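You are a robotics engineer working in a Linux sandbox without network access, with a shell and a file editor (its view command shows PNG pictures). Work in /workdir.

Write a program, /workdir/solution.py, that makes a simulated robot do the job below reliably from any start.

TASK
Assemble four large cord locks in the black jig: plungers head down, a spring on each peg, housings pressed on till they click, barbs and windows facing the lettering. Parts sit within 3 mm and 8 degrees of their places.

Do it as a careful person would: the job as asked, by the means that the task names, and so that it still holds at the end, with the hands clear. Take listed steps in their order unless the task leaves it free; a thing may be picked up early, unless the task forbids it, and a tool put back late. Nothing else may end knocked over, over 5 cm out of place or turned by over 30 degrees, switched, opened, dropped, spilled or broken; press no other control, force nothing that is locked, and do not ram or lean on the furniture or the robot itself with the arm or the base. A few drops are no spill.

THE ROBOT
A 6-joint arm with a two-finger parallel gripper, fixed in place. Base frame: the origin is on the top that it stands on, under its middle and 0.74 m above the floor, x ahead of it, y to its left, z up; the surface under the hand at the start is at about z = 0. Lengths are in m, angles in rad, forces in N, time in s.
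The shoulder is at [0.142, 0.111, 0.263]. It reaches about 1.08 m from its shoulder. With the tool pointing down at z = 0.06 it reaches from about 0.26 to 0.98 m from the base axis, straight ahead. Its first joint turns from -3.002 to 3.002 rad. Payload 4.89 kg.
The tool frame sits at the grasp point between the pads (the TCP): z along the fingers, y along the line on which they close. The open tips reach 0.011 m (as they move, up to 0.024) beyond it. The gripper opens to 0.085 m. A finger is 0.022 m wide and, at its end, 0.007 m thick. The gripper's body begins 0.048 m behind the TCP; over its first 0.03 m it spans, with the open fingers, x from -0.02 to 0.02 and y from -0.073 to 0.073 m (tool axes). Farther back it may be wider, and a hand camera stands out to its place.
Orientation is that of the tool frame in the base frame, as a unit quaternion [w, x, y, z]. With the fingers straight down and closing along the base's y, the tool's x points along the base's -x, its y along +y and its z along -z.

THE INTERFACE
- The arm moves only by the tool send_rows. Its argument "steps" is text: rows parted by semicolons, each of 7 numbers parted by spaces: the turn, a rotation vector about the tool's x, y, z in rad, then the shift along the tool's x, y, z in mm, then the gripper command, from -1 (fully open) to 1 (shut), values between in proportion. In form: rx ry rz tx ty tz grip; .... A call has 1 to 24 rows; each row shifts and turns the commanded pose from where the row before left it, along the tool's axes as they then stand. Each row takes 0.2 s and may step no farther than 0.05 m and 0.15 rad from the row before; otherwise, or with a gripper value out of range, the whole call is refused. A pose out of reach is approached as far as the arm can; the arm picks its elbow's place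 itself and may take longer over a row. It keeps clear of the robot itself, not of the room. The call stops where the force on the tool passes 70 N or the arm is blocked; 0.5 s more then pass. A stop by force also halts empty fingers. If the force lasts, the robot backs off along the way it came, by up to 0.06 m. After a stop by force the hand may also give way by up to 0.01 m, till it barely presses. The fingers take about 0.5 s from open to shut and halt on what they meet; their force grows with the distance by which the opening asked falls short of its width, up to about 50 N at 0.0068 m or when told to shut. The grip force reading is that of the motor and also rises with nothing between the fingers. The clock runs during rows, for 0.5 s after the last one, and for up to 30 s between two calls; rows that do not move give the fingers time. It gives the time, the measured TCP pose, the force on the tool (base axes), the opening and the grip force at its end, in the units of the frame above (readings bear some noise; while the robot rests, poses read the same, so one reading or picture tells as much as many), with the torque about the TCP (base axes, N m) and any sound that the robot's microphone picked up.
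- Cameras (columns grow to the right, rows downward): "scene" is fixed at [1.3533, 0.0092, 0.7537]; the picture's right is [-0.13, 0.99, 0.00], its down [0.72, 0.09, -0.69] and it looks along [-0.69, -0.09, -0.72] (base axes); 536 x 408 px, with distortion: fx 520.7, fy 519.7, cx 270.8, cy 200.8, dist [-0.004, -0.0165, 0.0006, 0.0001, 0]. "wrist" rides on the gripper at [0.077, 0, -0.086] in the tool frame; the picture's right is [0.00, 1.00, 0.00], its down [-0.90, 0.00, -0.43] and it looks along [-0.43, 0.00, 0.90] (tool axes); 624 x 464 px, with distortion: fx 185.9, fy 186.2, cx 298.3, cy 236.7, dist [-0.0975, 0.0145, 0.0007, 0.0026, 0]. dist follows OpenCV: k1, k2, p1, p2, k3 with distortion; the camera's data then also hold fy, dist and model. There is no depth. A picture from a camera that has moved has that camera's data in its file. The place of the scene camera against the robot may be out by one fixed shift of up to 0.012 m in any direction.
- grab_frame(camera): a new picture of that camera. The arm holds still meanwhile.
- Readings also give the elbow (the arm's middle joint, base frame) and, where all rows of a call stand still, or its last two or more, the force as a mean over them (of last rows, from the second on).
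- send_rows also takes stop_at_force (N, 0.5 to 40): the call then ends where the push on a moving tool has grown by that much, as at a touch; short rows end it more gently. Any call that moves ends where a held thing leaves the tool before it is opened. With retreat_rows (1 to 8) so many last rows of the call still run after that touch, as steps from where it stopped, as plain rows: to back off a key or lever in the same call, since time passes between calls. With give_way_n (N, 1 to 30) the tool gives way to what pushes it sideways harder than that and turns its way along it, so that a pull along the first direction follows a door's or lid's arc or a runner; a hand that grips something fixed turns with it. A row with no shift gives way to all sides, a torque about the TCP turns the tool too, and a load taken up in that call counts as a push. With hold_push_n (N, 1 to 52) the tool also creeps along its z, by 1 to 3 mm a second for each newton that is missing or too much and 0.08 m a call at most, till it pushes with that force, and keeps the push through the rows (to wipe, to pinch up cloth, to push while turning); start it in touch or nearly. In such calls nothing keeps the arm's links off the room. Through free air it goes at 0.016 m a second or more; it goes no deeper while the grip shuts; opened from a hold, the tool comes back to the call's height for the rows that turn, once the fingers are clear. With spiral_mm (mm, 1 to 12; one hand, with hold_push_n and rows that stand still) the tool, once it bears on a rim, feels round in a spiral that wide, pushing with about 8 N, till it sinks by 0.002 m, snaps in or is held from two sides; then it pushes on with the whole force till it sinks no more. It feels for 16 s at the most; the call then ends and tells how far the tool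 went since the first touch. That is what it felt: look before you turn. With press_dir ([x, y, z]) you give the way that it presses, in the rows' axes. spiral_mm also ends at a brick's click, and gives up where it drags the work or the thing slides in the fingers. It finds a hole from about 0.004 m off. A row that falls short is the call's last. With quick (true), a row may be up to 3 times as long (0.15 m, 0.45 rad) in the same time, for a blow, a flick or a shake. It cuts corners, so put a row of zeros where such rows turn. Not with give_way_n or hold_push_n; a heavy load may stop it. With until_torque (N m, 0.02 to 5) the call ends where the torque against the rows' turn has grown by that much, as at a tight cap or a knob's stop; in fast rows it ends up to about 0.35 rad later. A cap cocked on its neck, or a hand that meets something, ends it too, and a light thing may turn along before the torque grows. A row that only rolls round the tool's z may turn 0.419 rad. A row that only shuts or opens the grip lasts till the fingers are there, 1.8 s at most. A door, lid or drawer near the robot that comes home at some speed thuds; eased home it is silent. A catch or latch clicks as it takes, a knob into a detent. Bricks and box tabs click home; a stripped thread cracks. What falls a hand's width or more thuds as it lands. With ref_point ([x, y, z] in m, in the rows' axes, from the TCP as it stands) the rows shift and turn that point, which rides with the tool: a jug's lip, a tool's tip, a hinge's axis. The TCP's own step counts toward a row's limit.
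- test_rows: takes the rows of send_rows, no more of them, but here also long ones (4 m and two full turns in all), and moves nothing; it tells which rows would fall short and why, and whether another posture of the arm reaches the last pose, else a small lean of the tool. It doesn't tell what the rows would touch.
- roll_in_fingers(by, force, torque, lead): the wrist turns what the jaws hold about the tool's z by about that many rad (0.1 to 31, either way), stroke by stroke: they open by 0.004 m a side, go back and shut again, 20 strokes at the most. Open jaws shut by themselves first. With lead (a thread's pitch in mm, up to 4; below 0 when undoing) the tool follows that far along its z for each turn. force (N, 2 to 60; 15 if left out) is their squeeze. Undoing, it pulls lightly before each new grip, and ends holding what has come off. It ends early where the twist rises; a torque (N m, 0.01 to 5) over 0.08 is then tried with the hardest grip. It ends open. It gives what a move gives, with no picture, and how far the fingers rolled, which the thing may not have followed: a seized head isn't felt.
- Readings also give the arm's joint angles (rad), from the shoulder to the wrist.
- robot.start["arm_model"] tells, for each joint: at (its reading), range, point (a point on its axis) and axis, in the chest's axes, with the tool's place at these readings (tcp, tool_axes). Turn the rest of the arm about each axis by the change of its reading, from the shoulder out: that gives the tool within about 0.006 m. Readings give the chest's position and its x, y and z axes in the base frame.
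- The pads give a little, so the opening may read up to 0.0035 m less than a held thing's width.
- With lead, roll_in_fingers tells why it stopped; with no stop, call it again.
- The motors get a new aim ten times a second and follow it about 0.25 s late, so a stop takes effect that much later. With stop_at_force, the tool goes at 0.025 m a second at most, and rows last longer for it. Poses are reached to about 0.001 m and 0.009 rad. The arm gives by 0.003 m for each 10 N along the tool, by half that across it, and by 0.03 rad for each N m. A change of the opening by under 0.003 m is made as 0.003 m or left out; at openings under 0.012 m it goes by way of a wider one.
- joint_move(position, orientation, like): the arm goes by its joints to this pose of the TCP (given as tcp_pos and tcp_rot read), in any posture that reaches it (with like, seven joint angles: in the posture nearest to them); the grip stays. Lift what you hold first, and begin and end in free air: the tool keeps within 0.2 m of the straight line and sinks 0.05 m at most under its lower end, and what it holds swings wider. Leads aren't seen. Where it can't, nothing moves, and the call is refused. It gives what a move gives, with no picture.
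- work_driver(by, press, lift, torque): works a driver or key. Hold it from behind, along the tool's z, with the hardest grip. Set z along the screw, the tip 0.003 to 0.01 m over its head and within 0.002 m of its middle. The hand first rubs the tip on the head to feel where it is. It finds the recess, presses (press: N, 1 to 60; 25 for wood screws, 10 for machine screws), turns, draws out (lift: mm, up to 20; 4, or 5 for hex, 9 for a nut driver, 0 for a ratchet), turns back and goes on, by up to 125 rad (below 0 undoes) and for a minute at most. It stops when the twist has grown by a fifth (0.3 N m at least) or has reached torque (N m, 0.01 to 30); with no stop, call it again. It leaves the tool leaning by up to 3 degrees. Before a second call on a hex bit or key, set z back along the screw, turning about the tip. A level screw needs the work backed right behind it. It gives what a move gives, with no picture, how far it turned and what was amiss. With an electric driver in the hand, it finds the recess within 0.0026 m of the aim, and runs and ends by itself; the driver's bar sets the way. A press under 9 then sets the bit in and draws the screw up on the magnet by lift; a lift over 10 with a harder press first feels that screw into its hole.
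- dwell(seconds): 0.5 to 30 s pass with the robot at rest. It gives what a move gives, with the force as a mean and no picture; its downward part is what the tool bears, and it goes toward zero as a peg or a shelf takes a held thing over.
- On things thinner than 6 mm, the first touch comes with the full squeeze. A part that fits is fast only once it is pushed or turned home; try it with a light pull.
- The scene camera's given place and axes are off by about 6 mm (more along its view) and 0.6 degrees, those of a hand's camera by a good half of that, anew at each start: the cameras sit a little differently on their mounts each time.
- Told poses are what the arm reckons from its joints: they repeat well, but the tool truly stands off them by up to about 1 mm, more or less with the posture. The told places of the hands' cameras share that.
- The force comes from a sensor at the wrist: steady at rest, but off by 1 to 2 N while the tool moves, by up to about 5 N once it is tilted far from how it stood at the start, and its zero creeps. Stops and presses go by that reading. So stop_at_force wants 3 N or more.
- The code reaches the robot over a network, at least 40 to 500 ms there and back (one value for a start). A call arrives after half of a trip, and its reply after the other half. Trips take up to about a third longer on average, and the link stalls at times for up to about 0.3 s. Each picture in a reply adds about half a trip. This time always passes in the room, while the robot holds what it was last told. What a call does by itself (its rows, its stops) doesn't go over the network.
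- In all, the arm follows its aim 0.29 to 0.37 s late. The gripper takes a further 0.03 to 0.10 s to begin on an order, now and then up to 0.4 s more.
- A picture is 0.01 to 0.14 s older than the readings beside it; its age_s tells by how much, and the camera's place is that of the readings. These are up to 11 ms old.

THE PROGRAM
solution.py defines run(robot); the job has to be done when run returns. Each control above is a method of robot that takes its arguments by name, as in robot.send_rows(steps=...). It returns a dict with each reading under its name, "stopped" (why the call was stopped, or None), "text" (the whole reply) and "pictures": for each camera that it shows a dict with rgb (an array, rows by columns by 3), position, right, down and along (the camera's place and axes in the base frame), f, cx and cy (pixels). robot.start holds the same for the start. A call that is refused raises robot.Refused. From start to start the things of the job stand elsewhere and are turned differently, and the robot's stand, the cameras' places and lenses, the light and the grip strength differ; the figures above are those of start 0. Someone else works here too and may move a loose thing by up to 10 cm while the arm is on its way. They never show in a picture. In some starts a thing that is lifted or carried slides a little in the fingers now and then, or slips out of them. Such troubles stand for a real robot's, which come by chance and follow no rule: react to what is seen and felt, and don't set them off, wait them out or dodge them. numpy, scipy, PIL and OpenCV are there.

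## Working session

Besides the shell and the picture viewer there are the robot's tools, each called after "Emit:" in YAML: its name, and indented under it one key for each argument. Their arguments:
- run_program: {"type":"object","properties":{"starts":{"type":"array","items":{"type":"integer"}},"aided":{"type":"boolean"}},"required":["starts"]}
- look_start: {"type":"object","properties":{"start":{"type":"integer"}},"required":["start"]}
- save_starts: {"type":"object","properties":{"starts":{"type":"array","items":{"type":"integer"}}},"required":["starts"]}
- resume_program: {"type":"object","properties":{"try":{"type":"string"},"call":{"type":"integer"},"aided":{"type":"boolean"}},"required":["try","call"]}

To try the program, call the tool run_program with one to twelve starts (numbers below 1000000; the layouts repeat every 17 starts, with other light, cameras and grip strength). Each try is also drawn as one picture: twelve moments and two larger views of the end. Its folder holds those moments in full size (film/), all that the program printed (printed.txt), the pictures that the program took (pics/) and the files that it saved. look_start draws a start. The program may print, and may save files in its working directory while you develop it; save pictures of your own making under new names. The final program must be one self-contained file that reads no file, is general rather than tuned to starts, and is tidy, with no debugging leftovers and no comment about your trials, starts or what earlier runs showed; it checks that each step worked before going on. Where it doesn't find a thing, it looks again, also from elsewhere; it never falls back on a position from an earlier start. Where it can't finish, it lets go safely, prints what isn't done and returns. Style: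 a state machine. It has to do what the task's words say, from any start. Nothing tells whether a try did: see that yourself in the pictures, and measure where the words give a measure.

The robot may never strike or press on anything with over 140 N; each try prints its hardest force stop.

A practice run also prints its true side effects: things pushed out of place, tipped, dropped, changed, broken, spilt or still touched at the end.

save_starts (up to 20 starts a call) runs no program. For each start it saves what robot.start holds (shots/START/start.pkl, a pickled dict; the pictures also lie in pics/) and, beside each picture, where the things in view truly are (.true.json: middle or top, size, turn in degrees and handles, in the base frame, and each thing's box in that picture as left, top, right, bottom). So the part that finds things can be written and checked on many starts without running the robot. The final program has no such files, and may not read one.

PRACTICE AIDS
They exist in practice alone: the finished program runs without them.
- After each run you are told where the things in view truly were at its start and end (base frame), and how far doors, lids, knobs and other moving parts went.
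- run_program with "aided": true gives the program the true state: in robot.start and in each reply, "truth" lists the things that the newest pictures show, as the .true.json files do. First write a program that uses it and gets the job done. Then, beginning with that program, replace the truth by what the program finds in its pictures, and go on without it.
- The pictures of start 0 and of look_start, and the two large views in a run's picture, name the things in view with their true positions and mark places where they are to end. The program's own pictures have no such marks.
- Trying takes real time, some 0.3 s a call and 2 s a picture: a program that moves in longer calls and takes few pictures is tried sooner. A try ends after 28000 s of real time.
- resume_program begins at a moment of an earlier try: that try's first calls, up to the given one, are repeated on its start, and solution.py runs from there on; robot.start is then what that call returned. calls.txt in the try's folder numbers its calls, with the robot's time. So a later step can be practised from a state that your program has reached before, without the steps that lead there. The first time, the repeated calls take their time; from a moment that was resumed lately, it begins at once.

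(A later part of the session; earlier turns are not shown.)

View /tmp/m.png

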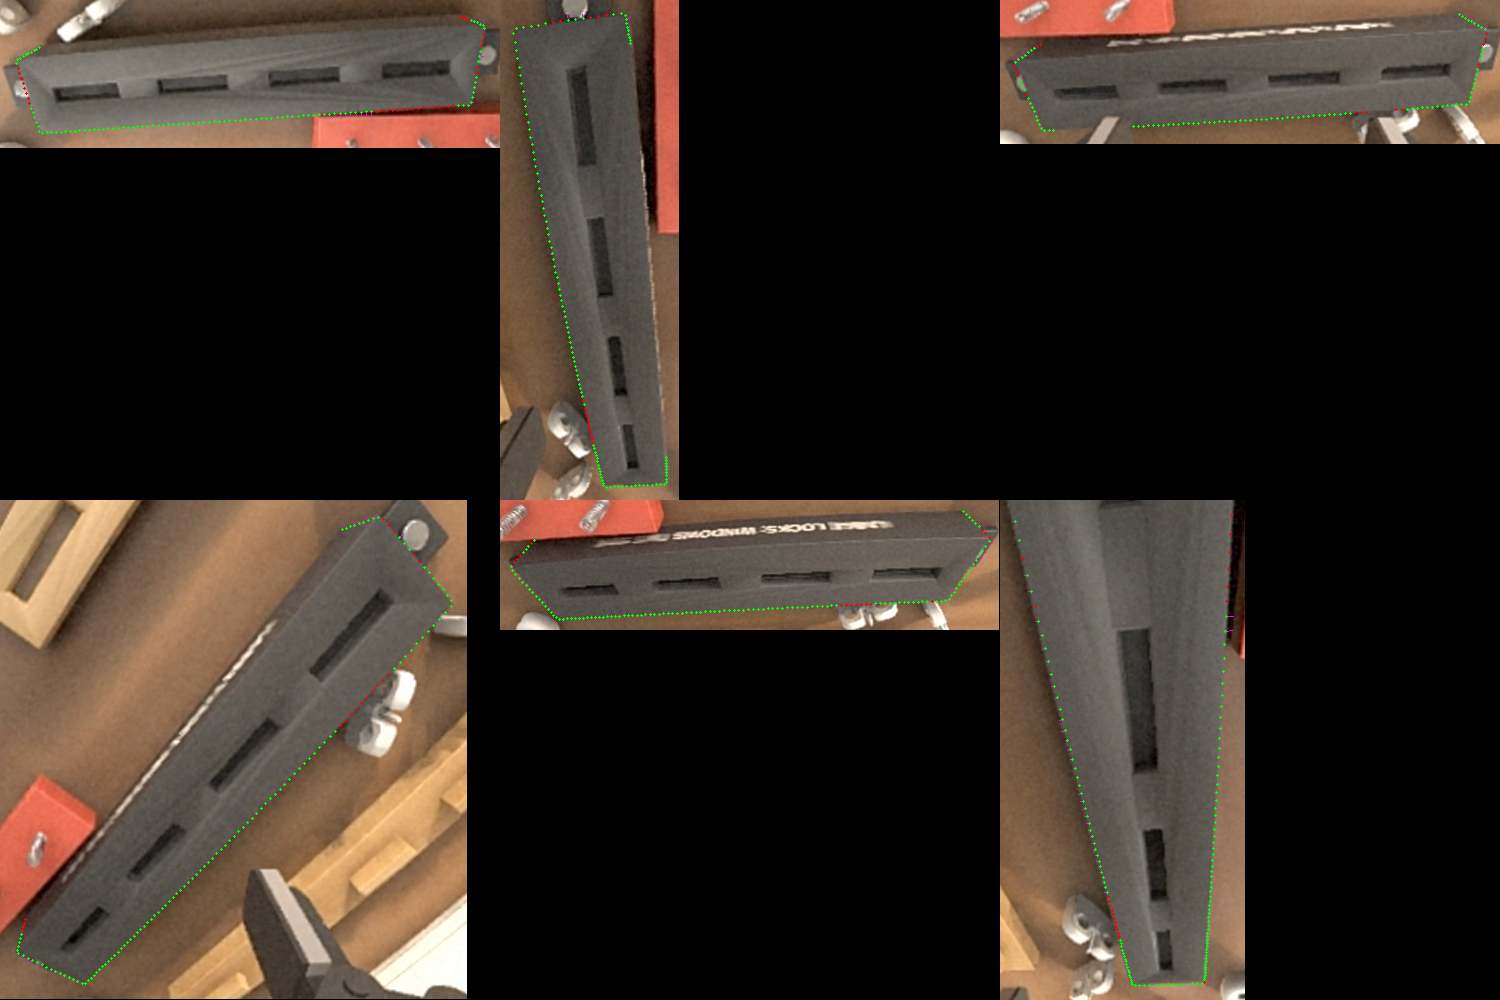

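```bash
cd /workdir && ls -la . src dev && wc -l src/*.py
```

```text
.:
total 52
drwxr-xr-x  8 agent agent  4096 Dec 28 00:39 .
drwxr-xr-x 22 root  root   4096 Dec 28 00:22 ..
drwxr-xr-x  2 agent agent  4096 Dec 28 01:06 dev
drwxr-xr-x  2 agent agent  4096 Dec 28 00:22 pics
drwxr-xr-x 17 agent agent  4096 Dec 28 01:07 runs
drwxr-xr-x 19 agent agent  4096 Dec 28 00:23 shots
-rw-r--r--  1 agent agent 15658 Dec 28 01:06 solution.py
drwxr-xr-x  2 agent agent  4096 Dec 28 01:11 src
drwxr-xr-x  3 agent agent  4096 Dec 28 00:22 start0

dev:
total 56
drwxr-xr-x 2 agent agent 4096 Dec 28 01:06 .
drwxr-xr-x 8 agent agent 4096 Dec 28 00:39 ..
-rw-r--r-- 1 agent agent 2876 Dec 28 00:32 ba.py
-rw-r--r-- 1 agent agent 2639 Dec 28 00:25 base.py
-rw-r--r-- 1 agent agent 1493 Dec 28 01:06 c1.py
-rw-r--r-- 1 agent agent  722 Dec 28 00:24 e1.py
-rw-r--r-- 1 agent agent  791 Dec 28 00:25 e2.py
-rw-r--r-- 1 agent agent 1796 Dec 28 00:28 e3.py
-rw-r--r-- 1 agent agent 1087 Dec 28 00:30 e4.py
-rw-r--r-- 1 agent agent 1399 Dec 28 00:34 e5.py
-rw-r--r-- 1 agent agent  176 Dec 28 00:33 he0.npy
-rw-r--r-- 1 agent agent 2319 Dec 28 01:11 lib.py
-rw-r--r-- 1 agent agent  837 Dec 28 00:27 mont.py
-rw-r--r-- 1 agent agent 1831 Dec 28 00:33 vz.py

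src:
total 44
drwxr-xr-x 2 agent agent  4096 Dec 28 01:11 .
drwxr-xr-x 8 agent agent  4096 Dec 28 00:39 ..
-rw-r--r-- 1 agent agent  2855 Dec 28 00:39 a_geometry.py
-rw-r--r-- 1 agent agent  6370 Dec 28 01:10 b_arm.py
-rw-r--r-- 1 agent agent  7267 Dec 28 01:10 c_view.py
-rw-r--r-- 1 agent agent 15609 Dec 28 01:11 d_shapes.py
  103 src/a_geometry.py
  150 src/b_arm.py
  156 src/c_view.py
  305 src/d_shapes.py
  714 total
```

```bash
cd /workdir && cat src/a_geometry.py src/b_arm.py src/c_view.py
```

```text
"""Assembles four cord locks in the jig: plungers, then springs, then housings.

Lengths are in metres; a pose is a 4 x 4 matrix in the robot's base frame.
"""
from dataclasses import dataclass, field

import cv2
import numpy as np
from scipy import ndimage
from scipy.spatial.transform import Rotation

MM = 0.001
DEG = np.pi / 180
EX, EY, EZ = np.eye(3)


# ---------------------------------------------------------------- geometry

def unit(v):
    v = np.asarray(v, float)
    return v / np.maximum(np.linalg.norm(v, axis=-1, keepdims=True), 1e-12)


def wrap(angle):
    return (angle + np.pi) % (2 * np.pi) - np.pi


def shift(x=0.0, y=0.0, z=0.0):
    pose = np.eye(4)
    pose[:3, 3] = x, y, z
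    return pose


def turn(rotvec):
    pose = np.eye(4)
    pose[:3, :3] = cv2.Rodrigues(np.asarray(rotvec, float))[0]
    return pose


def frame(axes, origin):
    pose = np.eye(4)
    pose[:3, :3], pose[:3, 3] = axes, origin
    return pose


def inverse(pose):
    return frame(pose[:3, :3].T, -pose[:3, 3] @ pose[:3, :3])


def carry(pose, points):
    return np.asarray(points, float) @ pose[:3, :3].T + pose[:3, 3]


def rotvec_of(matrix):
    return Rotation.from_matrix(matrix[:3, :3]).as_rotvec()


def nudge(pose, step):
    """The pose turned about its own origin by step[3:] and shifted by step[:3]."""
    return frame(turn(step[3:])[:3, :3] @ pose[:3, :3], pose[:3, 3] + step[:3])


def gap(start, end):
    """The step that nudges one pose onto another."""
    return np.r_[end[:3, 3] - start[:3, 3], rotvec_of(end[:3, :3] @ start[:3, :3].T)]


def heading(pose):
    return np.arctan2(pose[1, 0], pose[0, 0])


def on_table(x, y, yaw, z=0.0):
    return shift(x, y, z) @ turn(EZ * yaw)


def tool_pose(position, yaw, tilt=0.0):
    """Fingers down, the camera looking towards yaw; a tilt swings the fingers that way too."""
    return shift(*position) @ turn(EZ * yaw) @ turn(EY * (np.pi - tilt))


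class Box:
    def __init__(self, pose, low, high):
        low, high = np.asarray(low, float), np.asarray(high, float)
        self.pose = pose @ shift(*(low + high) / 2)
        self.half = np.abs(high - low) / 2

    def local(self, points):
        return (points - self.pose[:3, 3]) @ self.pose[:3, :3]

    def distance(self, points):
        beyond = np.abs(self.local(points)) - self.half
        return np.linalg.norm(np.maximum(beyond, 0), axis=-1) + np.minimum(beyond.max(-1), 0)

    def hides(self, eye, points):
        """Which of the points lie behind or in the box, seen from the eye."""
        start = self.local(eye)
        way = self.local(points) - start
        way = np.where(np.abs(way) < 1e-9, 1e-9, way)
        a, b = (-self.half - start) / way, (self.half - start) / way
        enter, leave = np.minimum(a, b).max(-1), np.maximum(a, b).min(-1)
        return (enter < leave) & (enter < 1) & (leave > 0)


# ---------------------------------------------------------------- the arm

FULL_OPENING = 0.085
CAMERA_IN_TOOL = shift(0.077, 0.0, -0.086) @ turn(-EY * 0.4449) @ turn(EZ * np.pi / 2)


def tip_reach(opening):
    """How far the fingertips stand beyond the TCP: they swing forward as they close."""
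    return np.interp(opening, [0.0, 0.02, 0.04, 0.06, 0.075, 0.085], [0.0245, 0.0238, 0.0218, 0.0183, 0.0145, 0.011])


def hand_boxes(tool, opening, margin=0.0):
    """The pads, the links behind them and the palm."""
    inner, tip = opening / 2, tip_reach(opening)
    spans = [((0.020, -0.040, -0.150), (0.040, -0.047))]
    for side in (1, -1):
        spans += [((0.011, side * inner, tip - 0.0375), (side * (inner + 0.007), tip)),
                  ((0.0135, side * (inner + 0.003), tip - 0.050), (side * (inner + 0.015), tip - 0.014)),
                  ((0.020, side * (inner / 2 + 0.005), -0.095), (side * (inner * 0.55 + 0.050), tip - 0.040))]
    boxes = [Box(tool, (-x, y0, z0), (x, y1, z1)) for (x, y0, z0), (y1, z1) in spans]
    for box in boxes:
        box.half += margin
    return boxes


class Linkage:
    """Where the arm's links stand for a tool pose, in its elbow-up posture."""
    UPPER_ARM, FOREARM, SIDE_STEP, WRIST_LINK, WRIST_ACROSS, HAND = 0.425, 0.392, 0.134, 0.1, 0.127, 0.242
    ROLL_LIMIT = 3.0

    def __init__(self, start):
        self.shoulder = np.add(start["chest position"], start["arm_model"]["point"][0])

    def _wrist(self, pose):
        centre = pose[:3, 3] - self.HAND * pose[:3, 2]
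        out = centre - self.shoulder
        pan = np.arctan2(out[1], out[0]) - np.arcsin(min(1.0, self.SIDE_STEP / np.hypot(*out[:2])))
        side = np.array([-np.sin(pan), np.cos(pan), 0.0])
        return centre, side, unit(np.cross(pose[:3, 2], side))

    def roll(self, pose):
        """The last joint's angle."""
        link = self._wrist(pose)[2]
        return np.arctan2(link @ pose[:3, 1], -link @ pose[:3, 0])

    def _joints(self, pose):
        centre, side, link = self._wrist(pose)
        knuckle = centre - self.WRIST_LINK * link
        wrist = knuckle - self.WRIST_ACROSS * side
        return centre, knuckle, wrist, side

    def spare_reach(self, pose):
        span = np.linalg.norm(self._joints(pose)[2] - self.shoulder)
        return min(self.UPPER_ARM + self.FOREARM - span, span - 0.25)

    def reaches(self, pose):
        return self.spare_reach(pose) > 6 * MM and abs(self.roll(pose)) < self.ROLL_LIMIT

    def spheres(self, pose):
        """Centres and radii of spheres that cover the wrist and the forearm."""
        centre, knuckle, wrist, side = self._joints(pose)
        out = wrist - self.shoulder
        span = np.linalg.norm(out)
        along = (self.UPPER_ARM ** 2 - self.FOREARM ** 2 + span ** 2) / (2 * span)
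        rise = np.sqrt(max(self.UPPER_ARM ** 2 - along ** 2, 0.0))
        elbow = self.shoulder + along * out / span + rise * unit(np.cross(out, side))
        axis, link = pose[:3, 2], unit(centre - knuckle)
        centres = [centre + 0.08 * axis, centre + 0.04 * axis, centre, centre - 0.03 * axis,
                   centre - 0.05 * link, knuckle, knuckle - 0.03 * link, knuckle - 0.06 * side,
                   wrist, wrist - 0.02 * side]
        centres += [wrist + share * (elbow - wrist) for share in (0.12, 0.24, 0.36, 0.5)]
        return np.array(centres), np.full(len(centres), 0.05)

    def path(self, start, end):
        """Poses along a straight line; the hand rolls the way that its last joint allows."""
        swing = np.cross(start[:3, 2], end[:3, 2])
        swing = unit(swing) * np.arctan2(np.linalg.norm(swing), start[:3, 2] @ end[:3, 2])
        travel = end[:3, 3] - start[:3, 3]
        first, last = self.roll(start), self.roll(end)
        pan = np.arccos(np.clip(self._wrist(start)[1] @ self._wrist(end)[1], -1, 1))
        turning = np.linalg.norm(swing) + abs(last - first) + pan
        count = int(max(np.linalg.norm(travel) / 0.04, turning / 0.13)) + 1
        poses = []
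        for share in np.arange(1, count + 1) / count:
            pose = nudge(start, share * np.r_[travel, swing])
            poses.append(pose @ turn(EZ * (first + share * (last - first) - self.roll(pose))))
        return poses


class Arm:
    """Moves the tool by rows, and keeps track of the pose that they command."""

    def __init__(self, robot):
        self.robot = robot
        self.linkage = Linkage(robot.start)
        self.reading = robot.start
        self.aim = self.pose
        self.opening = FULL_OPENING

    @property
    def pose(self):
        w, x, y, z = self.reading["tcp_rot"]
        return frame(Rotation.from_quat([x, y, z, w]).as_matrix(), self.reading["tcp_pos"])

    @property
    def width(self):
        return self.reading["gripper_width"]

    @property
    def force(self):
        return np.array(self.reading["contact_force"])

    def _rows(self, poses):
        grip = float(np.clip(1 - 2 * self.opening / FULL_OPENING, -1, 1))
        rows = []
        for before, after in zip([self.aim] + poses, poses):
            step = inverse(before) @ after
            rows.append(" ".join(f"{v:.5f}" for v in (*rotvec_of(step), *step[:3, 3] / MM, grip)))
        return "; ".join(rows)

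    def follow(self, poses, **options):
        """Runs through the poses. False if something stopped the arm on the way."""
        for first in range(0, len(poses), 24):
            batch = poses[first:first + 24]
            self.reading = self.robot.send_rows(steps=self._rows(batch), **options)
            miss = gap(batch[-1], self.pose)
            if self.reading["stopped"]:
                self.aim = self.pose
                return False
            if np.linalg.norm(miss[:3]) > 2 * MM or np.linalg.norm(miss[3:]) > 0.02:
                self.aim = self.pose
            else:
                self.aim = nudge(batch[-1], 0.3 * miss)
        return True

    def move(self, *goals, rest=1, **options):
        poses, start = [], self.aim
        for goal in goals:
            poses += self.linkage.path(start, goal)
            start = goal
        return self.follow(poses + [start] * rest, **options)

    def set_opening(self, opening):
        self.opening = opening
        self.follow([self.aim])

    def picture(self, camera="wrist"):
        return self.robot.grab_frame(camera=camera)["pictures"][camera]


# ---------------------------------------------------------------- pictures

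class Mount:
    """How the hand camera truly sits against its told place, in its own axes."""

    def __init__(self):
        self.offset = np.eye(4)

    def correct(self, step):
        self.offset = self.offset @ frame(turn(step[3:])[:3, :3], step[:3])


class View:
    """One picture with its camera, and the hand if that stands in the picture."""

    def __init__(self, picture, mount=None, opening=None):
        u, _, vt = np.linalg.svd(np.stack([picture["right"], picture["down"], picture["along"]], 1))
        self.told = frame(u @ vt, picture["position"])
        self.mount = mount or Mount()
        self.focal = np.array([picture["f"], picture.get("fy", picture["f"])])
        self.centre = np.array([picture["cx"], picture["cy"]])
        self.dist = np.asarray(picture.get("dist", np.zeros(5)), float)
        self.rgb = np.asarray(picture["rgb"], np.float32)
        self.table = table_colour(self.rgb[:len(self.rgb) * 2 // 3:3, ::3])
        self.tool = self.told @ inverse(CAMERA_IN_TOOL)
        self.hand = [] if opening is None else hand_boxes(self.tool, opening, margin=1 * MM)
        self._channels = {}

    def channel(self, name):
        """A mix of the colours that is high on one kind of thing and low on the table, in light or shade."""
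        if name not in self._channels:
            red, green, blue = np.moveaxis(self.rgb / self.table.astype(np.float32), -1, 0)
            ratio = self.table[2] / self.table[0]
            self._channels[name] = {
                "white": lambda: (blue - red) * ratio / (1 - ratio),
                "black": lambda: 1 + (ratio * blue - red) / (1 - ratio),
                "red": lambda: red - green,
                "wood": lambda: 2 * (green - blue),
                "light": lambda: self.rgb.mean(-1) / self.table[0],
            }[name]().astype(np.float32)
        return self._channels[name]

    def hidden(self, points, boxes=()):
        covered = np.zeros(points.shape[:-1], bool)
        for box in (*self.hand, *boxes):
            covered |= box.hides(self.eye, points)
        return covered

    @property
    def pose(self):
        return self.told @ self.mount.offset

    @property
    def eye(self):
        return self.pose[:3, 3]

    def project(self, points):
        """Pixel coordinates of points; those behind the camera land far outside the picture."""
        pose = self.pose
        q = (points - pose[:3, 3]) @ pose[:3, :3]
        depth = np.maximum(q[..., 2], 1e-4)
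        x, y = q[..., 0] / depth, q[..., 1] / depth
        r = x * x + y * y
        k1, k2, p1, p2, k3 = self.dist
        gain = 1 + r * (k1 + r * (k2 + r * k3))
        uv = np.stack([x * gain + 2 * p1 * x * y + p2 * (r + 2 * x * x),
                       y * gain + p1 * (r + 2 * y * y) + 2 * p2 * x * y], -1) * self.focal + self.centre
        corner = np.hypot(*self.rgb.shape[:2]) / 2 / self.focal[0]
        uv[r > 2.0 * corner ** 2] = -1000.0
        return uv

    def rays(self, pixels):
        matrix = np.array([[self.focal[0], 0, self.centre[0]], [0, self.focal[1], self.centre[1]], [0, 0, 1]])
        flat = cv2.undistortPointsIter(np.asarray(pixels, float).reshape(-1, 1, 2), matrix, self.dist,
                                       None, None, (cv2.TERM_CRITERIA_COUNT, 40, 0))[:, 0]
        return unit(np.c_[flat, np.ones(len(flat))] @ self.pose[:3, :3].T)

    def framed(self, uv, margin=3):
        rows, columns = self.rgb.shape[:2]
        return ((uv[..., 0] >= margin) & (uv[..., 0] < columns - margin)
                & (uv[..., 1] >= margin) & (uv[..., 1] < rows - margin))


def sample(image, uv):
    """Bilinear values of an image at pixel coordinates of any shape."""
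    flat = uv.reshape(-1, 2).astype(np.float32)
    count = len(flat)
    flat = np.pad(flat, ((0, -count % 1024 + 1024 * (count == 0)), (0, 0))).reshape(-1, 1024, 2)
    values = cv2.remap(image, flat, None, cv2.INTER_LINEAR, borderMode=cv2.BORDER_REPLICATE)
    return values.reshape(-1, *image.shape[2:])[:count].reshape(*uv.shape[:-1], *image.shape[2:])


class Plan:
    """A regular grid of points on a level plane."""

    def __init__(self, pose, low, high, pitch):
        self.pose, self.low, self.pitch = pose, np.asarray(low, float), pitch
        x, y = np.meshgrid(np.arange(low[0], high[0], pitch), np.arange(low[1], high[1], pitch))
        self.shape = x.shape
        self.points = carry(pose, np.stack([x, y, 0 * x], -1))

    def at(self, height):
        return self.points + EZ * height

    def cells(self, points):
        """Column and row of points."""
        return (carry(inverse(self.pose), points)[..., :2] - self.low) / self.pitch

    def bar_mean(self, image, yaw, length, width, along=0.0, across=0.0):
        """For each cell, the mean of the image over a rectangle laid there."""
        reach = int(np.hypot(length / 2 + abs(along), width / 2 + abs(across)) / self.pitch) + 2
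        x, y = np.meshgrid(*[np.arange(-reach, reach + 1) * self.pitch] * 2)
        angle = yaw - heading(self.pose)
        a = x * np.cos(angle) + y * np.sin(angle) - along
        b = y * np.cos(angle) - x * np.sin(angle) - across
        kernel = (np.clip((length / 2 - np.abs(a)) / self.pitch + 0.5, 0, 1)
                  * np.clip((width / 2 - np.abs(b)) / self.pitch + 0.5, 0, 1))
        return cv2.filter2D(image.astype(np.float32), -1, (kernel / kernel.sum()).astype(np.float32),
                            borderType=cv2.BORDER_CONSTANT)


def ramp(value, low, high):
    return np.clip((value - low) / (high - low), 0, 1)


def table_colour(colours):
    """The median of those colours that could be the wooden top."""
    colours = colours.reshape(-1, 3)
    red, green, blue = colours.T
    wooden = (red > 1.15 * green) & (red < 1.9 * green) & (green > 1.1 * blue) & (red > 30)
    return np.median(colours[wooden] if wooden.sum() > 50 else colours, axis=0)


def jig_candidates(view):
    """Poses of black bars of the jig's size that have bare table around them, the likeliest first."""
    plan = Plan(np.eye(4), (-0.2, -1.0), (1.2, 1.0), 4 * MM)
    uv = view.project(plan.at(0.012))
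    seen = view.framed(uv)
    colours = sample(cv2.GaussianBlur(view.rgb, (0, 0), 0.7), uv)
    table = table_colour(colours[seen])
    red, _, blue = np.moveaxis(colours / table, -1, 0)
    black = ramp(red, 0.7, 0.45) * ramp(blue / (red + 0.02), 1.0, 1.25) * seen
    wood = ramp(blue / (red + 0.02), 1.35, 1.15) * ramp(red, 0.3, 0.5) * seen
    yaws = np.arange(0, 180, 4) * DEG
    scores = []
    for yaw in yaws:
        sides = [plan.bar_mean(wood, yaw, 0.2, 0.014, across=side) for side in (-0.042, 0.042)]
        ends = [plan.bar_mean(wood, yaw, 0.02, 0.05, along=end) for end in (-0.14, 0.14)]
        scores.append(plan.bar_mean(black, yaw, 0.21, 0.032) * np.sqrt(np.maximum(sides[0] * sides[1], 0))
                      * (0.5 + 0.25 * (ends[0] + ends[1])))
    best, which = np.max(scores, 0), np.argmax(scores, 0)
    peaks = np.argwhere((best == ndimage.maximum_filter(best, 31)) & (best > 0.15))
    peaks = sorted(map(tuple, peaks), key=lambda cell: -best[cell])[:3]
    return [(best[cell], on_table(*plan.points[cell][:2], yaws[which[cell]])) for cell in peaks]
```

```bash
cd /workdir && cat src/d_shapes.py dev/lib.py dev/c1.py
```

```text
# ---------------------------------------------------------------- shapes of the things

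class Shape:
    """A solid known by points on its sharp edges, each with the normals of the two faces that meet there."""
    channel = "white"
    contrast = 0.12

    def __init__(self):
        self.rim = np.zeros((0, 3, 3))

    def add_edge(self, start, end, first, second, spacing):
        start, end = np.asarray(start, float), np.asarray(end, float)
        count = max(1, round(np.linalg.norm(end - start) / spacing))
        points = start + (np.arange(count) + 0.5)[:, None] / count * (end - start)
        normals = np.broadcast_to([first, second], (count, 2, 3))
        self.rim = np.concatenate([self.rim, np.concatenate([points[:, None], normals], 1)])

    def add_prism(self, corners, low, high, axis, spacing, caps=(True, True)):
        """The edges of a polygon drawn out along an axis; seen against the axis, the solid lies to its left."""
        corners = np.asarray(corners, float)
        ahead = np.roll(corners, -1, 0)
        normals = unit(np.cross(ahead - corners, axis))
        for a, b, normal, before in zip(corners, ahead, normals, np.roll(normals, 1, 0)):
            for wanted, level, sign in zip(caps, (low, high), (-1, 1)):
                if wanted:
                    self.add_edge(a + level * axis, b + level * axis, normal, sign * axis, spacing)
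            self.add_edge(a + low * axis, a + high * axis, normal, before, spacing)

    def solid(self, points):
        return np.zeros(points.shape[:-1], bool)

    def outline(self, eye):
        """The edge points where the surface turns away from the eye, and the outward direction across the view."""
        points, first, second = self.rim.transpose(1, 0, 2)
        sight = unit(points - eye)
        a, b = (first * sight).sum(1), (second * sight).sum(1)
        turning = a * b < 0
        points, sight = points[turning], sight[turning]
        outward = unit(np.abs(b[turning, None]) * first[turning] + np.abs(a[turning, None]) * second[turning])
        steps = np.arange(1.0, 30.0, 1.5)[:, None, None] * MM
        visible = ~self.solid(points + 0.4 * MM * outward - steps * sight).any(0)
        return points[visible], outward[visible]

    def covers(self, eye, points):
        """Which lines of sight through these points meet the solid."""
        steps = np.arange(-27.0, 27.0, 1.5).reshape(-1, *[1] * points.ndim) * MM
        return self.solid(points + steps * unit(points - eye)).any(0)


class Plunger(Shape):
    """Origin under the middle of its head, x along it, z towards the peg, the barb on -y."""
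    name = "plunger"
    half = np.array([15.8, 3.1, 10.75]) * MM
    middle = np.array([0, 0, 10.75]) * MM
    SHOULDER, NOTCH_FLOOR, PEG_TIP = 21.5 * MM, 13.3 * MM, 24.6 * MM
    HALF_PROFILE = [(0, 0), (7.5, 0.25), (13.8, 1.0), (15.3, 2.2), (15.8, 5.0), (15.8, 17.0), (14.6, 19.8),
                    (11.8, 21.5), (4.0, 21.5), (2.9, 20.2), (2.9, 13.3), (1.45, 13.3), (0.75, 24.6)]

    def __init__(self):
        super().__init__()
        right = np.array(self.HALF_PROFILE)
        profile = np.r_[right, right[:0:-1] * (-1, 1)]
        angles = -np.arange(12) * np.pi / 6
        holes = [(x, 14.5) + 4.05 * np.c_[np.cos(angles), np.sin(angles)] for x in (-9, 9)]
        for loop in (profile, *holes):
            self.add_prism(np.insert(loop, 1, 0, 1) * MM, -3.0 * MM, 3.0 * MM, -EY, 1.3 * MM)
        x, _, z = self.rim[:, 0].T
        self.rim = self.rim[(np.abs(x) > 2 * MM) | (z < 10 * MM)]
        self.face = np.zeros((270, 340), np.uint8)
        cv2.fillPoly(self.face, [np.round((loop + (17, 1)) * 10).astype(np.int32) for loop in (profile, *holes)], 1)
        self.core = np.array([(x, 0, z) for x in np.linspace(-13, 13, 7) for z in (3.5, 7.5)]
                             + [(x, 0, 20) for x in (-10, -6, 6, 10)]
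                             + [(x, 0, 14) for x in (-14.5, 14.5)]) * MM

    def solid(self, points):
        column = np.clip(points[..., 0] / MM * 10 + 170, 0, 339).astype(int)
        row = np.clip(points[..., 2] / MM * 10 + 10, 0, 269).astype(int)
        peg = (np.abs(points[..., 0]) < 2 * MM) & (points[..., 2] > self.NOTCH_FLOOR)
        return (self.face[row, column] > 0) & (np.abs(points[..., 1]) < np.where(peg, 1.0 * MM, 3.0 * MM))

    def support(self, directions):
        """The points of the shape that lie farthest in these directions."""
        corners = np.array([(sx * x, sy * 3.1, z) for x, z in self.HALF_PROFILE[:-2]
                            for sx in (1, -1) for sy in (1, -1)]) * MM
        return corners[np.argmax(directions @ corners.T, -1)]


class Housing(Shape):
    """A pebble with its origin in its middle, x along it, the mouth on -z, the window on -y."""
    name = "housing"
    half = np.array([21.5, 7.0, 14.0]) * MM
    middle = np.zeros(3)
    SQUARENESS = (2.6, 3.2)
    CAVITY = np.array([16.2, 3.5]) * MM
    HOLE_RADIUS = 4.4 * MM

    def __init__(self):
        super().__init__()
        for angle in np.arange(16) * np.pi / 8:
            radial = np.array([np.cos(angle), 0, np.sin(angle)])
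            for x in (-9 * MM, 9 * MM):
                for side in (1, -1):
                    point = self.on_face(*(EX * x + self.HOLE_RADIUS * radial)[::2], side)
                    self.rim = np.concatenate([self.rim, [[point, side * EY, -radial]]])
        self.core = np.array([(x, 0, z) for x in (-13, -6, 0, 6, 13) for z in (-9, 9)]
                             + [(x, 0, z) for x in (-18, 18) for z in (-4, 4)]) * MM

    def on_face(self, x, z, side):
        p, q = self.SQUARENESS
        radius = (np.abs(x / self.half[0]) ** p + np.abs(z / self.half[2]) ** p) ** (1 / p)
        return np.stack(np.broadcast_arrays(x, side * self.half[1] * (1 - radius ** q) ** (1 / q), z), -1)

    def solid(self, points):
        p, q = self.SQUARENESS
        x, y, z = np.moveaxis(np.abs(points / self.half), -1, 0)
        return (x ** p + z ** p) ** (q / p) + y ** q < 1

    def support(self, directions):
        p, q = (n / (n - 1) for n in self.SQUARENESS)
        x, y, z = np.moveaxis(np.abs(directions * self.half) + 1e-12, -1, 0)
        flat = (x ** p + z ** p) ** (1 / p)
        whole = (flat ** q + y ** q) ** (1 / q)
        scale = (flat / whole) ** (q - 1)
        point = np.stack([scale * (x / flat) ** (p - 1), (y / whole) ** (q - 1), scale * (z / flat) ** (p - 1)], -1)
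        return point * self.half * np.sign(directions)

    def silhouette(self, eye, count=64):
        across = unit(np.cross(eye, np.eye(3)[np.argmin(np.abs(eye))]))
        angles = np.arange(count)[:, None] * 2 * np.pi / count
        outward = np.cos(angles) * across + np.sin(angles) * unit(np.cross(eye, across))
        for _ in range(3):
            points = self.support(outward)
            sight = unit(points - eye)
            outward = unit(outward - (outward * sight).sum(1, keepdims=True) * sight)
        return points, outward

    def outline(self, eye):
        points, outward = self.silhouette(eye, 192)
        run = np.cumsum(np.linalg.norm(points - np.roll(points, 1, 0), axis=1))
        even = np.unique(np.searchsorted(run, np.linspace(0, run[-1], 72, endpoint=False)))
        rim, face, wall = self.rim.transpose(1, 0, 2)
        sight = unit(rim - eye)
        a, b = (face * sight).sum(1), (wall * sight).sum(1)
        near = (a < -0.35) & (b > 0.05)
        into_hole = unit(b[near, None] * face[near] - a[near, None] * wall[near])
        return np.r_[points[even], rim[near]], np.r_[outward[even], into_hole]


class Block(Shape):
    """A long box on the table, origin under its middle. Only its top's edges are sharp in a picture."""

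    def __init__(self, name, channel, tone, size, height):
        super().__init__()
        self.name, self.channel, self.tone, self.contrast = name, channel, tone, (tone[1] - tone[0]) / 2
        self.size, self.height = np.array(size), height
        corners = np.array([(1, 1, 0), (-1, 1, 0), (-1, -1, 0), (1, -1, 0)]) * self.size / 2
        self.add_prism(corners, 0.0, size[2], EZ, 2.5 * MM, caps=(False, True))

    def box(self, pose, height=None):
        x, y, z = self.size
        return Box(pose, (-x / 2, -y / 2, -0.01), (x / 2, y / 2, height or z))


PLUNGER, HOUSING = Plunger(), Housing()
JIG = Block("jig", "black", (0.6, 0.9), (0.212, 0.038, 0.023), 0.023)
SPRING_RACK = Block("spring rack", "red", (0.2, 0.6), (0.150, 0.030, 0.014), 0.021)
PLUNGER_RACK = Block("plunger rack", "wood", (0.1, 0.35), (0.184, 0.030, 0.014), 0.014)
HOUSING_RACK = Block("housing rack", "wood", (0.1, 0.35), (0.210, 0.030, 0.010), 0.021)


# ---------------------------------------------------------------- fitting shapes to pictures

@dataclass
class Edges:
    """Outline points of a shape in one view, with how far outward the picture has each edge."""
    points: np.ndarray
    outward: np.ndarray
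    offset: np.ndarray
    pixel: np.ndarray
    weight: np.ndarray


def find_edges(view, shape, pose, reach, boxes=()):
    """Searches across the shape's outline, so far to either side, for the step in the picture."""
    points, outward = shape.outline(carry(inverse(pose), view.eye))
    points, outward = carry(pose, points), outward @ pose[:3, :3].T
    uv = view.project(points)
    keep = view.framed(uv, 5) & ~view.hidden(points + 0.5 * MM * outward, boxes)
    points, outward, uv = points[keep], outward[keep], uv[keep]
    if not keep.any():
        return Edges(points, outward, *np.zeros((3, 0)))
    sight = unit(points - view.eye)
    along = unit(view.project(points + 0.2 * MM * np.cross(sight, outward)) - uv)
    stride = view.project(points + 0.2 * MM * outward) - uv
    stride -= (stride * along).sum(1, keepdims=True) * along
    pixel = 0.2 * MM / np.linalg.norm(stride, axis=1)
    span = np.maximum(reach / pixel, 1.5)
    count = int(2 * min(span.max(), 30)) + 7
    steps = np.arange(-count, count + 1) * 0.5
    line = uv[:, None] + steps[:, None] * unit(stride)[:, None]
    profile = sum(sample(view.channel(shape.channel), line + side * along[:, None]) for side in (-0.8, 0, 0.8)) / 3
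    drop = -ndimage.gaussian_filter1d(profile, 1.6, axis=1, order=1, mode="nearest") * 6
    peak = (drop >= np.roll(drop, 1, 1)) & (drop >= np.roll(drop, -1, 1)) & (np.abs(steps) <= span[:, None] + 0.5)
    peak[:, [0, -1]] = False
    merit = np.where(peak, np.sqrt(np.maximum(drop, 0)) * np.exp(-0.5 * (steps / span[:, None]) ** 2), 0)
    best, rows = np.clip(merit.argmax(1), 1, 2 * count - 1), np.arange(len(points))
    left, top, right = (drop[rows, best + k] for k in (-1, 0, 1))
    place = steps[best] + 0.5 * np.clip(0.5 * (right - left) / np.maximum(2 * top - left - right, 1e-6), -1, 1)
    weight = ramp(top, 0.5 * shape.contrast, 2 * shape.contrast) * (merit.max(1) > 0)
    return Edges(points, outward, place * pixel, pixel, weight)


def edge_equations(edges, pivot, slack):
    """Weighted rows of a least-squares problem for a nudge about the pivot."""
    noise = np.hypot(0.5 * edges.pixel, 0.15 * MM)
    weight = np.sqrt(edges.weight / (1 + (edges.offset / np.maximum(slack, 1.2 * noise)) ** 2) ** 1.5) / noise
    rows = np.c_[edges.outward, np.cross(edges.points - pivot, edges.outward)]
    return rows * weight[:, None], edges.offset * weight


@dataclass
class Fit:
    pose: np.ndarray
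    agreement: float
    points: int


def agreement(found):
    """The share of outline points that have an edge where the shape puts them, and their count."""
    hits = np.concatenate([np.minimum(2 * e.weight, 1) * np.exp(-0.5 * (e.offset / np.hypot(0.7 * e.pixel, 0.3 * MM)) ** 2)
                           for e in found])
    return (float(hits.mean()) if len(hits) else 0.0), len(hits)


def fit_pose(shape, pose, views, spread, reaches=(3, 2, 1.5, 1, 1, 1), boxes=(), anchor=None, axes=np.eye(3)):
    """Moves a shape onto its edges. It may stray from the anchor by about the spread: three shifts, three turns."""
    anchor = pose if anchor is None else anchor
    prior = np.kron(np.eye(2), axes.T) / np.asarray(spread)[:, None]
    for reach in np.array(reaches) * MM:
        found = [find_edges(view, shape, pose, reach, boxes) for view in views]
        rows, values = zip(*(edge_equations(edges, pose[:3, 3], reach / 2.5) for edges in found))
        step = np.linalg.lstsq(np.vstack([*rows, 3 * prior]), np.concatenate([*values, 3 * prior @ gap(pose, anchor)]),
                               rcond=None)[0]
        pose = nudge(pose, step)
    return Fit(pose, *agreement([find_edges(view, shape, pose, 1.5 * MM, boxes) for view in views]))


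def spread_of(sideways, upward, leaning, turning):
    return np.array([sideways * MM, sideways * MM, upward * MM, leaning * DEG, leaning * DEG, turning * DEG])


def calibrate(mount, things, views, reaches):
    """Fits the camera's place on the hand together with the poses of things, given as [shape, pose, spread]."""
    anchors = [pose for _, pose, _ in things]
    size = 6 * len(things) + 6
    for reach in np.array(reaches) * MM:
        stiffness = 1 / np.r_[[4 * MM] * 3, [0.4 * DEG] * 3]
        matrix = [np.c_[np.zeros((6, size - 6)), np.diag(stiffness)]]
        values = [stiffness * gap(mount.offset, np.eye(4))]
        for index, (shape, pose, spread) in enumerate(things):
            matrix.append(np.zeros((6, size)))
            matrix[-1][:, 6 * index:6 * index + 6] = np.diag(3 / spread)
            values.append(3 / spread * gap(pose, anchors[index]))
            for view in views:
                edges = find_edges(view, shape, pose, reach)
                rows, offsets = edge_equations(edges, pose[:3, 3], reach / 2.5)
                matrix.append(np.zeros((len(rows), size)))
                matrix[-1][:, 6 * index:6 * index + 6] = rows
                matrix[-1][:, -6:] = -edge_equations(edges, view.eye, reach / 2.5)[0] @ np.kron(np.eye(2), view.pose[:3, :3])
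                values.append(offsets)
        step = np.linalg.lstsq(np.vstack(matrix), np.concatenate(values), rcond=None)[0]
        for index, thing in enumerate(things):
            thing[1] = nudge(thing[1], step[6 * index:6 * index + 6])
        mount.correct(step[-6:])


def mosaic(plan, views, channel, height, boxes=()):
    """The mean of a channel over the views, laid on a level plane; also where any view saw it."""
    points = plan.at(height)
    total, weights = np.zeros(plan.shape), np.zeros(plan.shape)
    for view in views:
        uv = view.project(points)
        sight = points - view.eye
        weight = view.framed(uv) * ~view.hidden(points, boxes) * unit(sight)[..., 2] ** 4 / (sight ** 2).sum(-1)
        total += weight * sample(view.channel(channel), uv)
        weights += weight
    return total / np.maximum(weights, 1e-9), weights > 0


def find_block(block, plan, views, yaws):
    """The best place for a long block on the plan, and how well its colour fills just that place."""
    image, _ = mosaic(plan, views, block.channel, block.size[2] - 2 * MM)
    image = ramp(image, block.tone[0], block.tone[1])
    length, width = block.size[:2]
    best = (-np.inf, None)
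    for yaw in yaws:
        inner = plan.bar_mean(image, yaw, length, width)
        sides = (plan.bar_mean(image, yaw, length, width + 0.024) * (width + 0.024) - inner * width) / 0.024
        ends = (plan.bar_mean(image, yaw, length + 0.06, width) * (length + 0.06) - inner * length) / 0.06
        score = inner - 0.7 * sides - 0.3 * ends
        cell = np.unravel_index(score.argmax(), score.shape)
        best = max(best, (score[cell], on_table(*plan.points[cell][:2], yaw)), key=lambda entry: entry[0])
    return best


import glob,pickle,json,sys,time
for f in sorted(glob.glob('/workdir/src/*.py')): exec(compile(open(f).read(),f,'exec'))
def loadpic(f):
    d=json.load(open(f[:-4]+'.json')); d={k:(np.array(v) if isinstance(v,list) else v) for k,v in d.items()}
    d['rgb']=cv2.imread(f)[:,:,::-1].copy(); return d
def tile(ims,cols,out='/tmp/m.png'):
    ims=[np.clip(i,0,255).astype(np.uint8) for i in ims]; ims=[i if i.ndim==3 else np.dstack([i]*3) for i in ims]
    h=max(i.shape[0] for i in ims);w=max(i.shape[1] for i in ims)
    ims=[cv2.copyMakeBorder(i,0,h-i.shape[0],0,w-i.shape[1],0) for i in ims]
    while len(ims)%cols: ims.append(ims[0]*0)
    cv2.imwrite(out,np.vstack([np.hstack(ims[i:i+cols]) for i in range(0,len(ims),cols)])[:,:,::-1])
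np.set_printoptions(precision=2,suppress=True,linewidth=160)
def he0():
    m=Mount(); x=np.load('/workdir/dev/he0.npy'); m.correct(np.r_[x[3:],x[:3]]); return m
def pv(f,m,op=0.085): return View(pickle.load(open(f,'rb'))['pictures']['wrist'],m,op)
def overlay(view,items,size=300,pad=8,boxes=(),center=None,gamma=1):
    E=[find_edges(view,s,p,0.0015,boxes) for s,p in items]
    uv=np.vstack([view.project(e.points) for e in E]) if center is None else view.project(center)
    if len(uv)==0: return np.zeros((size,size,3),np.uint8)
    lo=np.clip(uv.min(0)-pad,0,None);hi=np.minimum(uv.max(0)+pad,view.rgb.shape[1::-1]);sc=size/max((hi-lo).max(),1)
    M=np.array([[sc,0,-lo[0]*sc],[0,sc,-lo[1]*sc]])
    im=cv2.warpAffine((255*(view.rgb/255)**gamma).astype(np.uint8),M,tuple(np.maximum(((hi-lo)*sc).astype(int),1).tolist()),flags=cv2.INTER_CUBIC)
    for e in E:
        for p,q,w in zip(view.project(e.points),view.project(e.points+e.offset[:,None]*e.outward),e.weight):
            a=tuple(((p-lo)*sc).round().astype(int).tolist());b=tuple(((q-lo)*sc).round().astype(int).tolist())
            if w>.2: cv2.line(im,a,b,(255,0,255),1)
            cv2.circle(im,a,1,(0,255,0) if w>.2 else (255,0,0),-1)
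    return im
def show(p): return '[%s | %s]'%(' '.join('%.2f'%v for v in p[:3,3]/MM),' '.join('%.1f'%v for v in Rotation.from_matrix(p[:3,:3]).as_euler('ZYX',degrees=True)))
STARTS=(0,1,3,6,9,11,13,14,15)
def dataset(s):
    d=pickle.load(open(f'/workdir/runs/008_start{s}/data.pkl','rb')); m=Mount()
    return d,m,{x['name']:View(x['pic'],m,0.085) for x in d['shots']}
import pickle
def run(robot):
    arm=Arm(robot); out=[]; 
    truth={}
    def note(r):
        for t in r.get('truth') or []: truth[(t['name'],tuple(t['centre']))]=t
    note(robot.start)
    jig=jig_candidates(View(robot.start['pictures']['scene']))[0][1]
    if jig[:3,0]@jig[:3,3]<0: jig=jig@turn(EZ*np.pi)
    yaw=heading(jig)
    def shot(name,x,y,z,dyaw,tilt=0):
        pose=tool_pose(carry(jig,[x,y,z]),yaw+dyaw*DEG,tilt*DEG)
        while arm.linkage.spare_reach(pose)<0.01: pose=shift(*(-0.01*unit(pose[:3,3]*[1,1,0])))@pose
        ok=arm.move(pose)
        r=robot.grab_frame(camera='wrist'); note(r)
        out.append(dict(name=name,pic=r['pictures']['wrist'],read={k:v for k,v in arm.reading.items() if k not in('truth','pictures','text')},goal=pose,ok=ok,roll=arm.linkage.roll(arm.pose)))
        if not ok or np.linalg.norm(gap(pose,arm.pose)[:3])>0.0015: print(name,ok,gap(pose,arm.pose))
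    arm.move(nudge(arm.pose,np.r_[0,0,0.30-arm.pose[2,3],0,0,0]))
    shot('s0',-0.12,0.10,0.24,0)
    shot('s1',-0.12,0.0,0.17,0)
    shot('s2',0.05,0.0,0.17,0)
    shot('s3',0.22,0.02,0.17,0)
    shot('s4',0.22,0.16,0.17,0)
    shot('s5',0.05,0.16,0.17,0)
    shot('s6',-0.12,0.16,0.17,0)
    shot('c0',0.0,0.02,0.10,90)
    shot('c1',0.03,0.02,0.07,0)
    shot('c2',0.0,0.0,0.07,-90)
    shot('c3',-0.03,0.02,0.07,-140)
    shot('c4',0.0,-0.02,0.07,-90,25)
    shot('c5',0.05,0.0,0.07,0,25)
    pickle.dump(dict(shots=out,truth=list(truth.values()),jig=jig),open('data.pkl','wb'))
```

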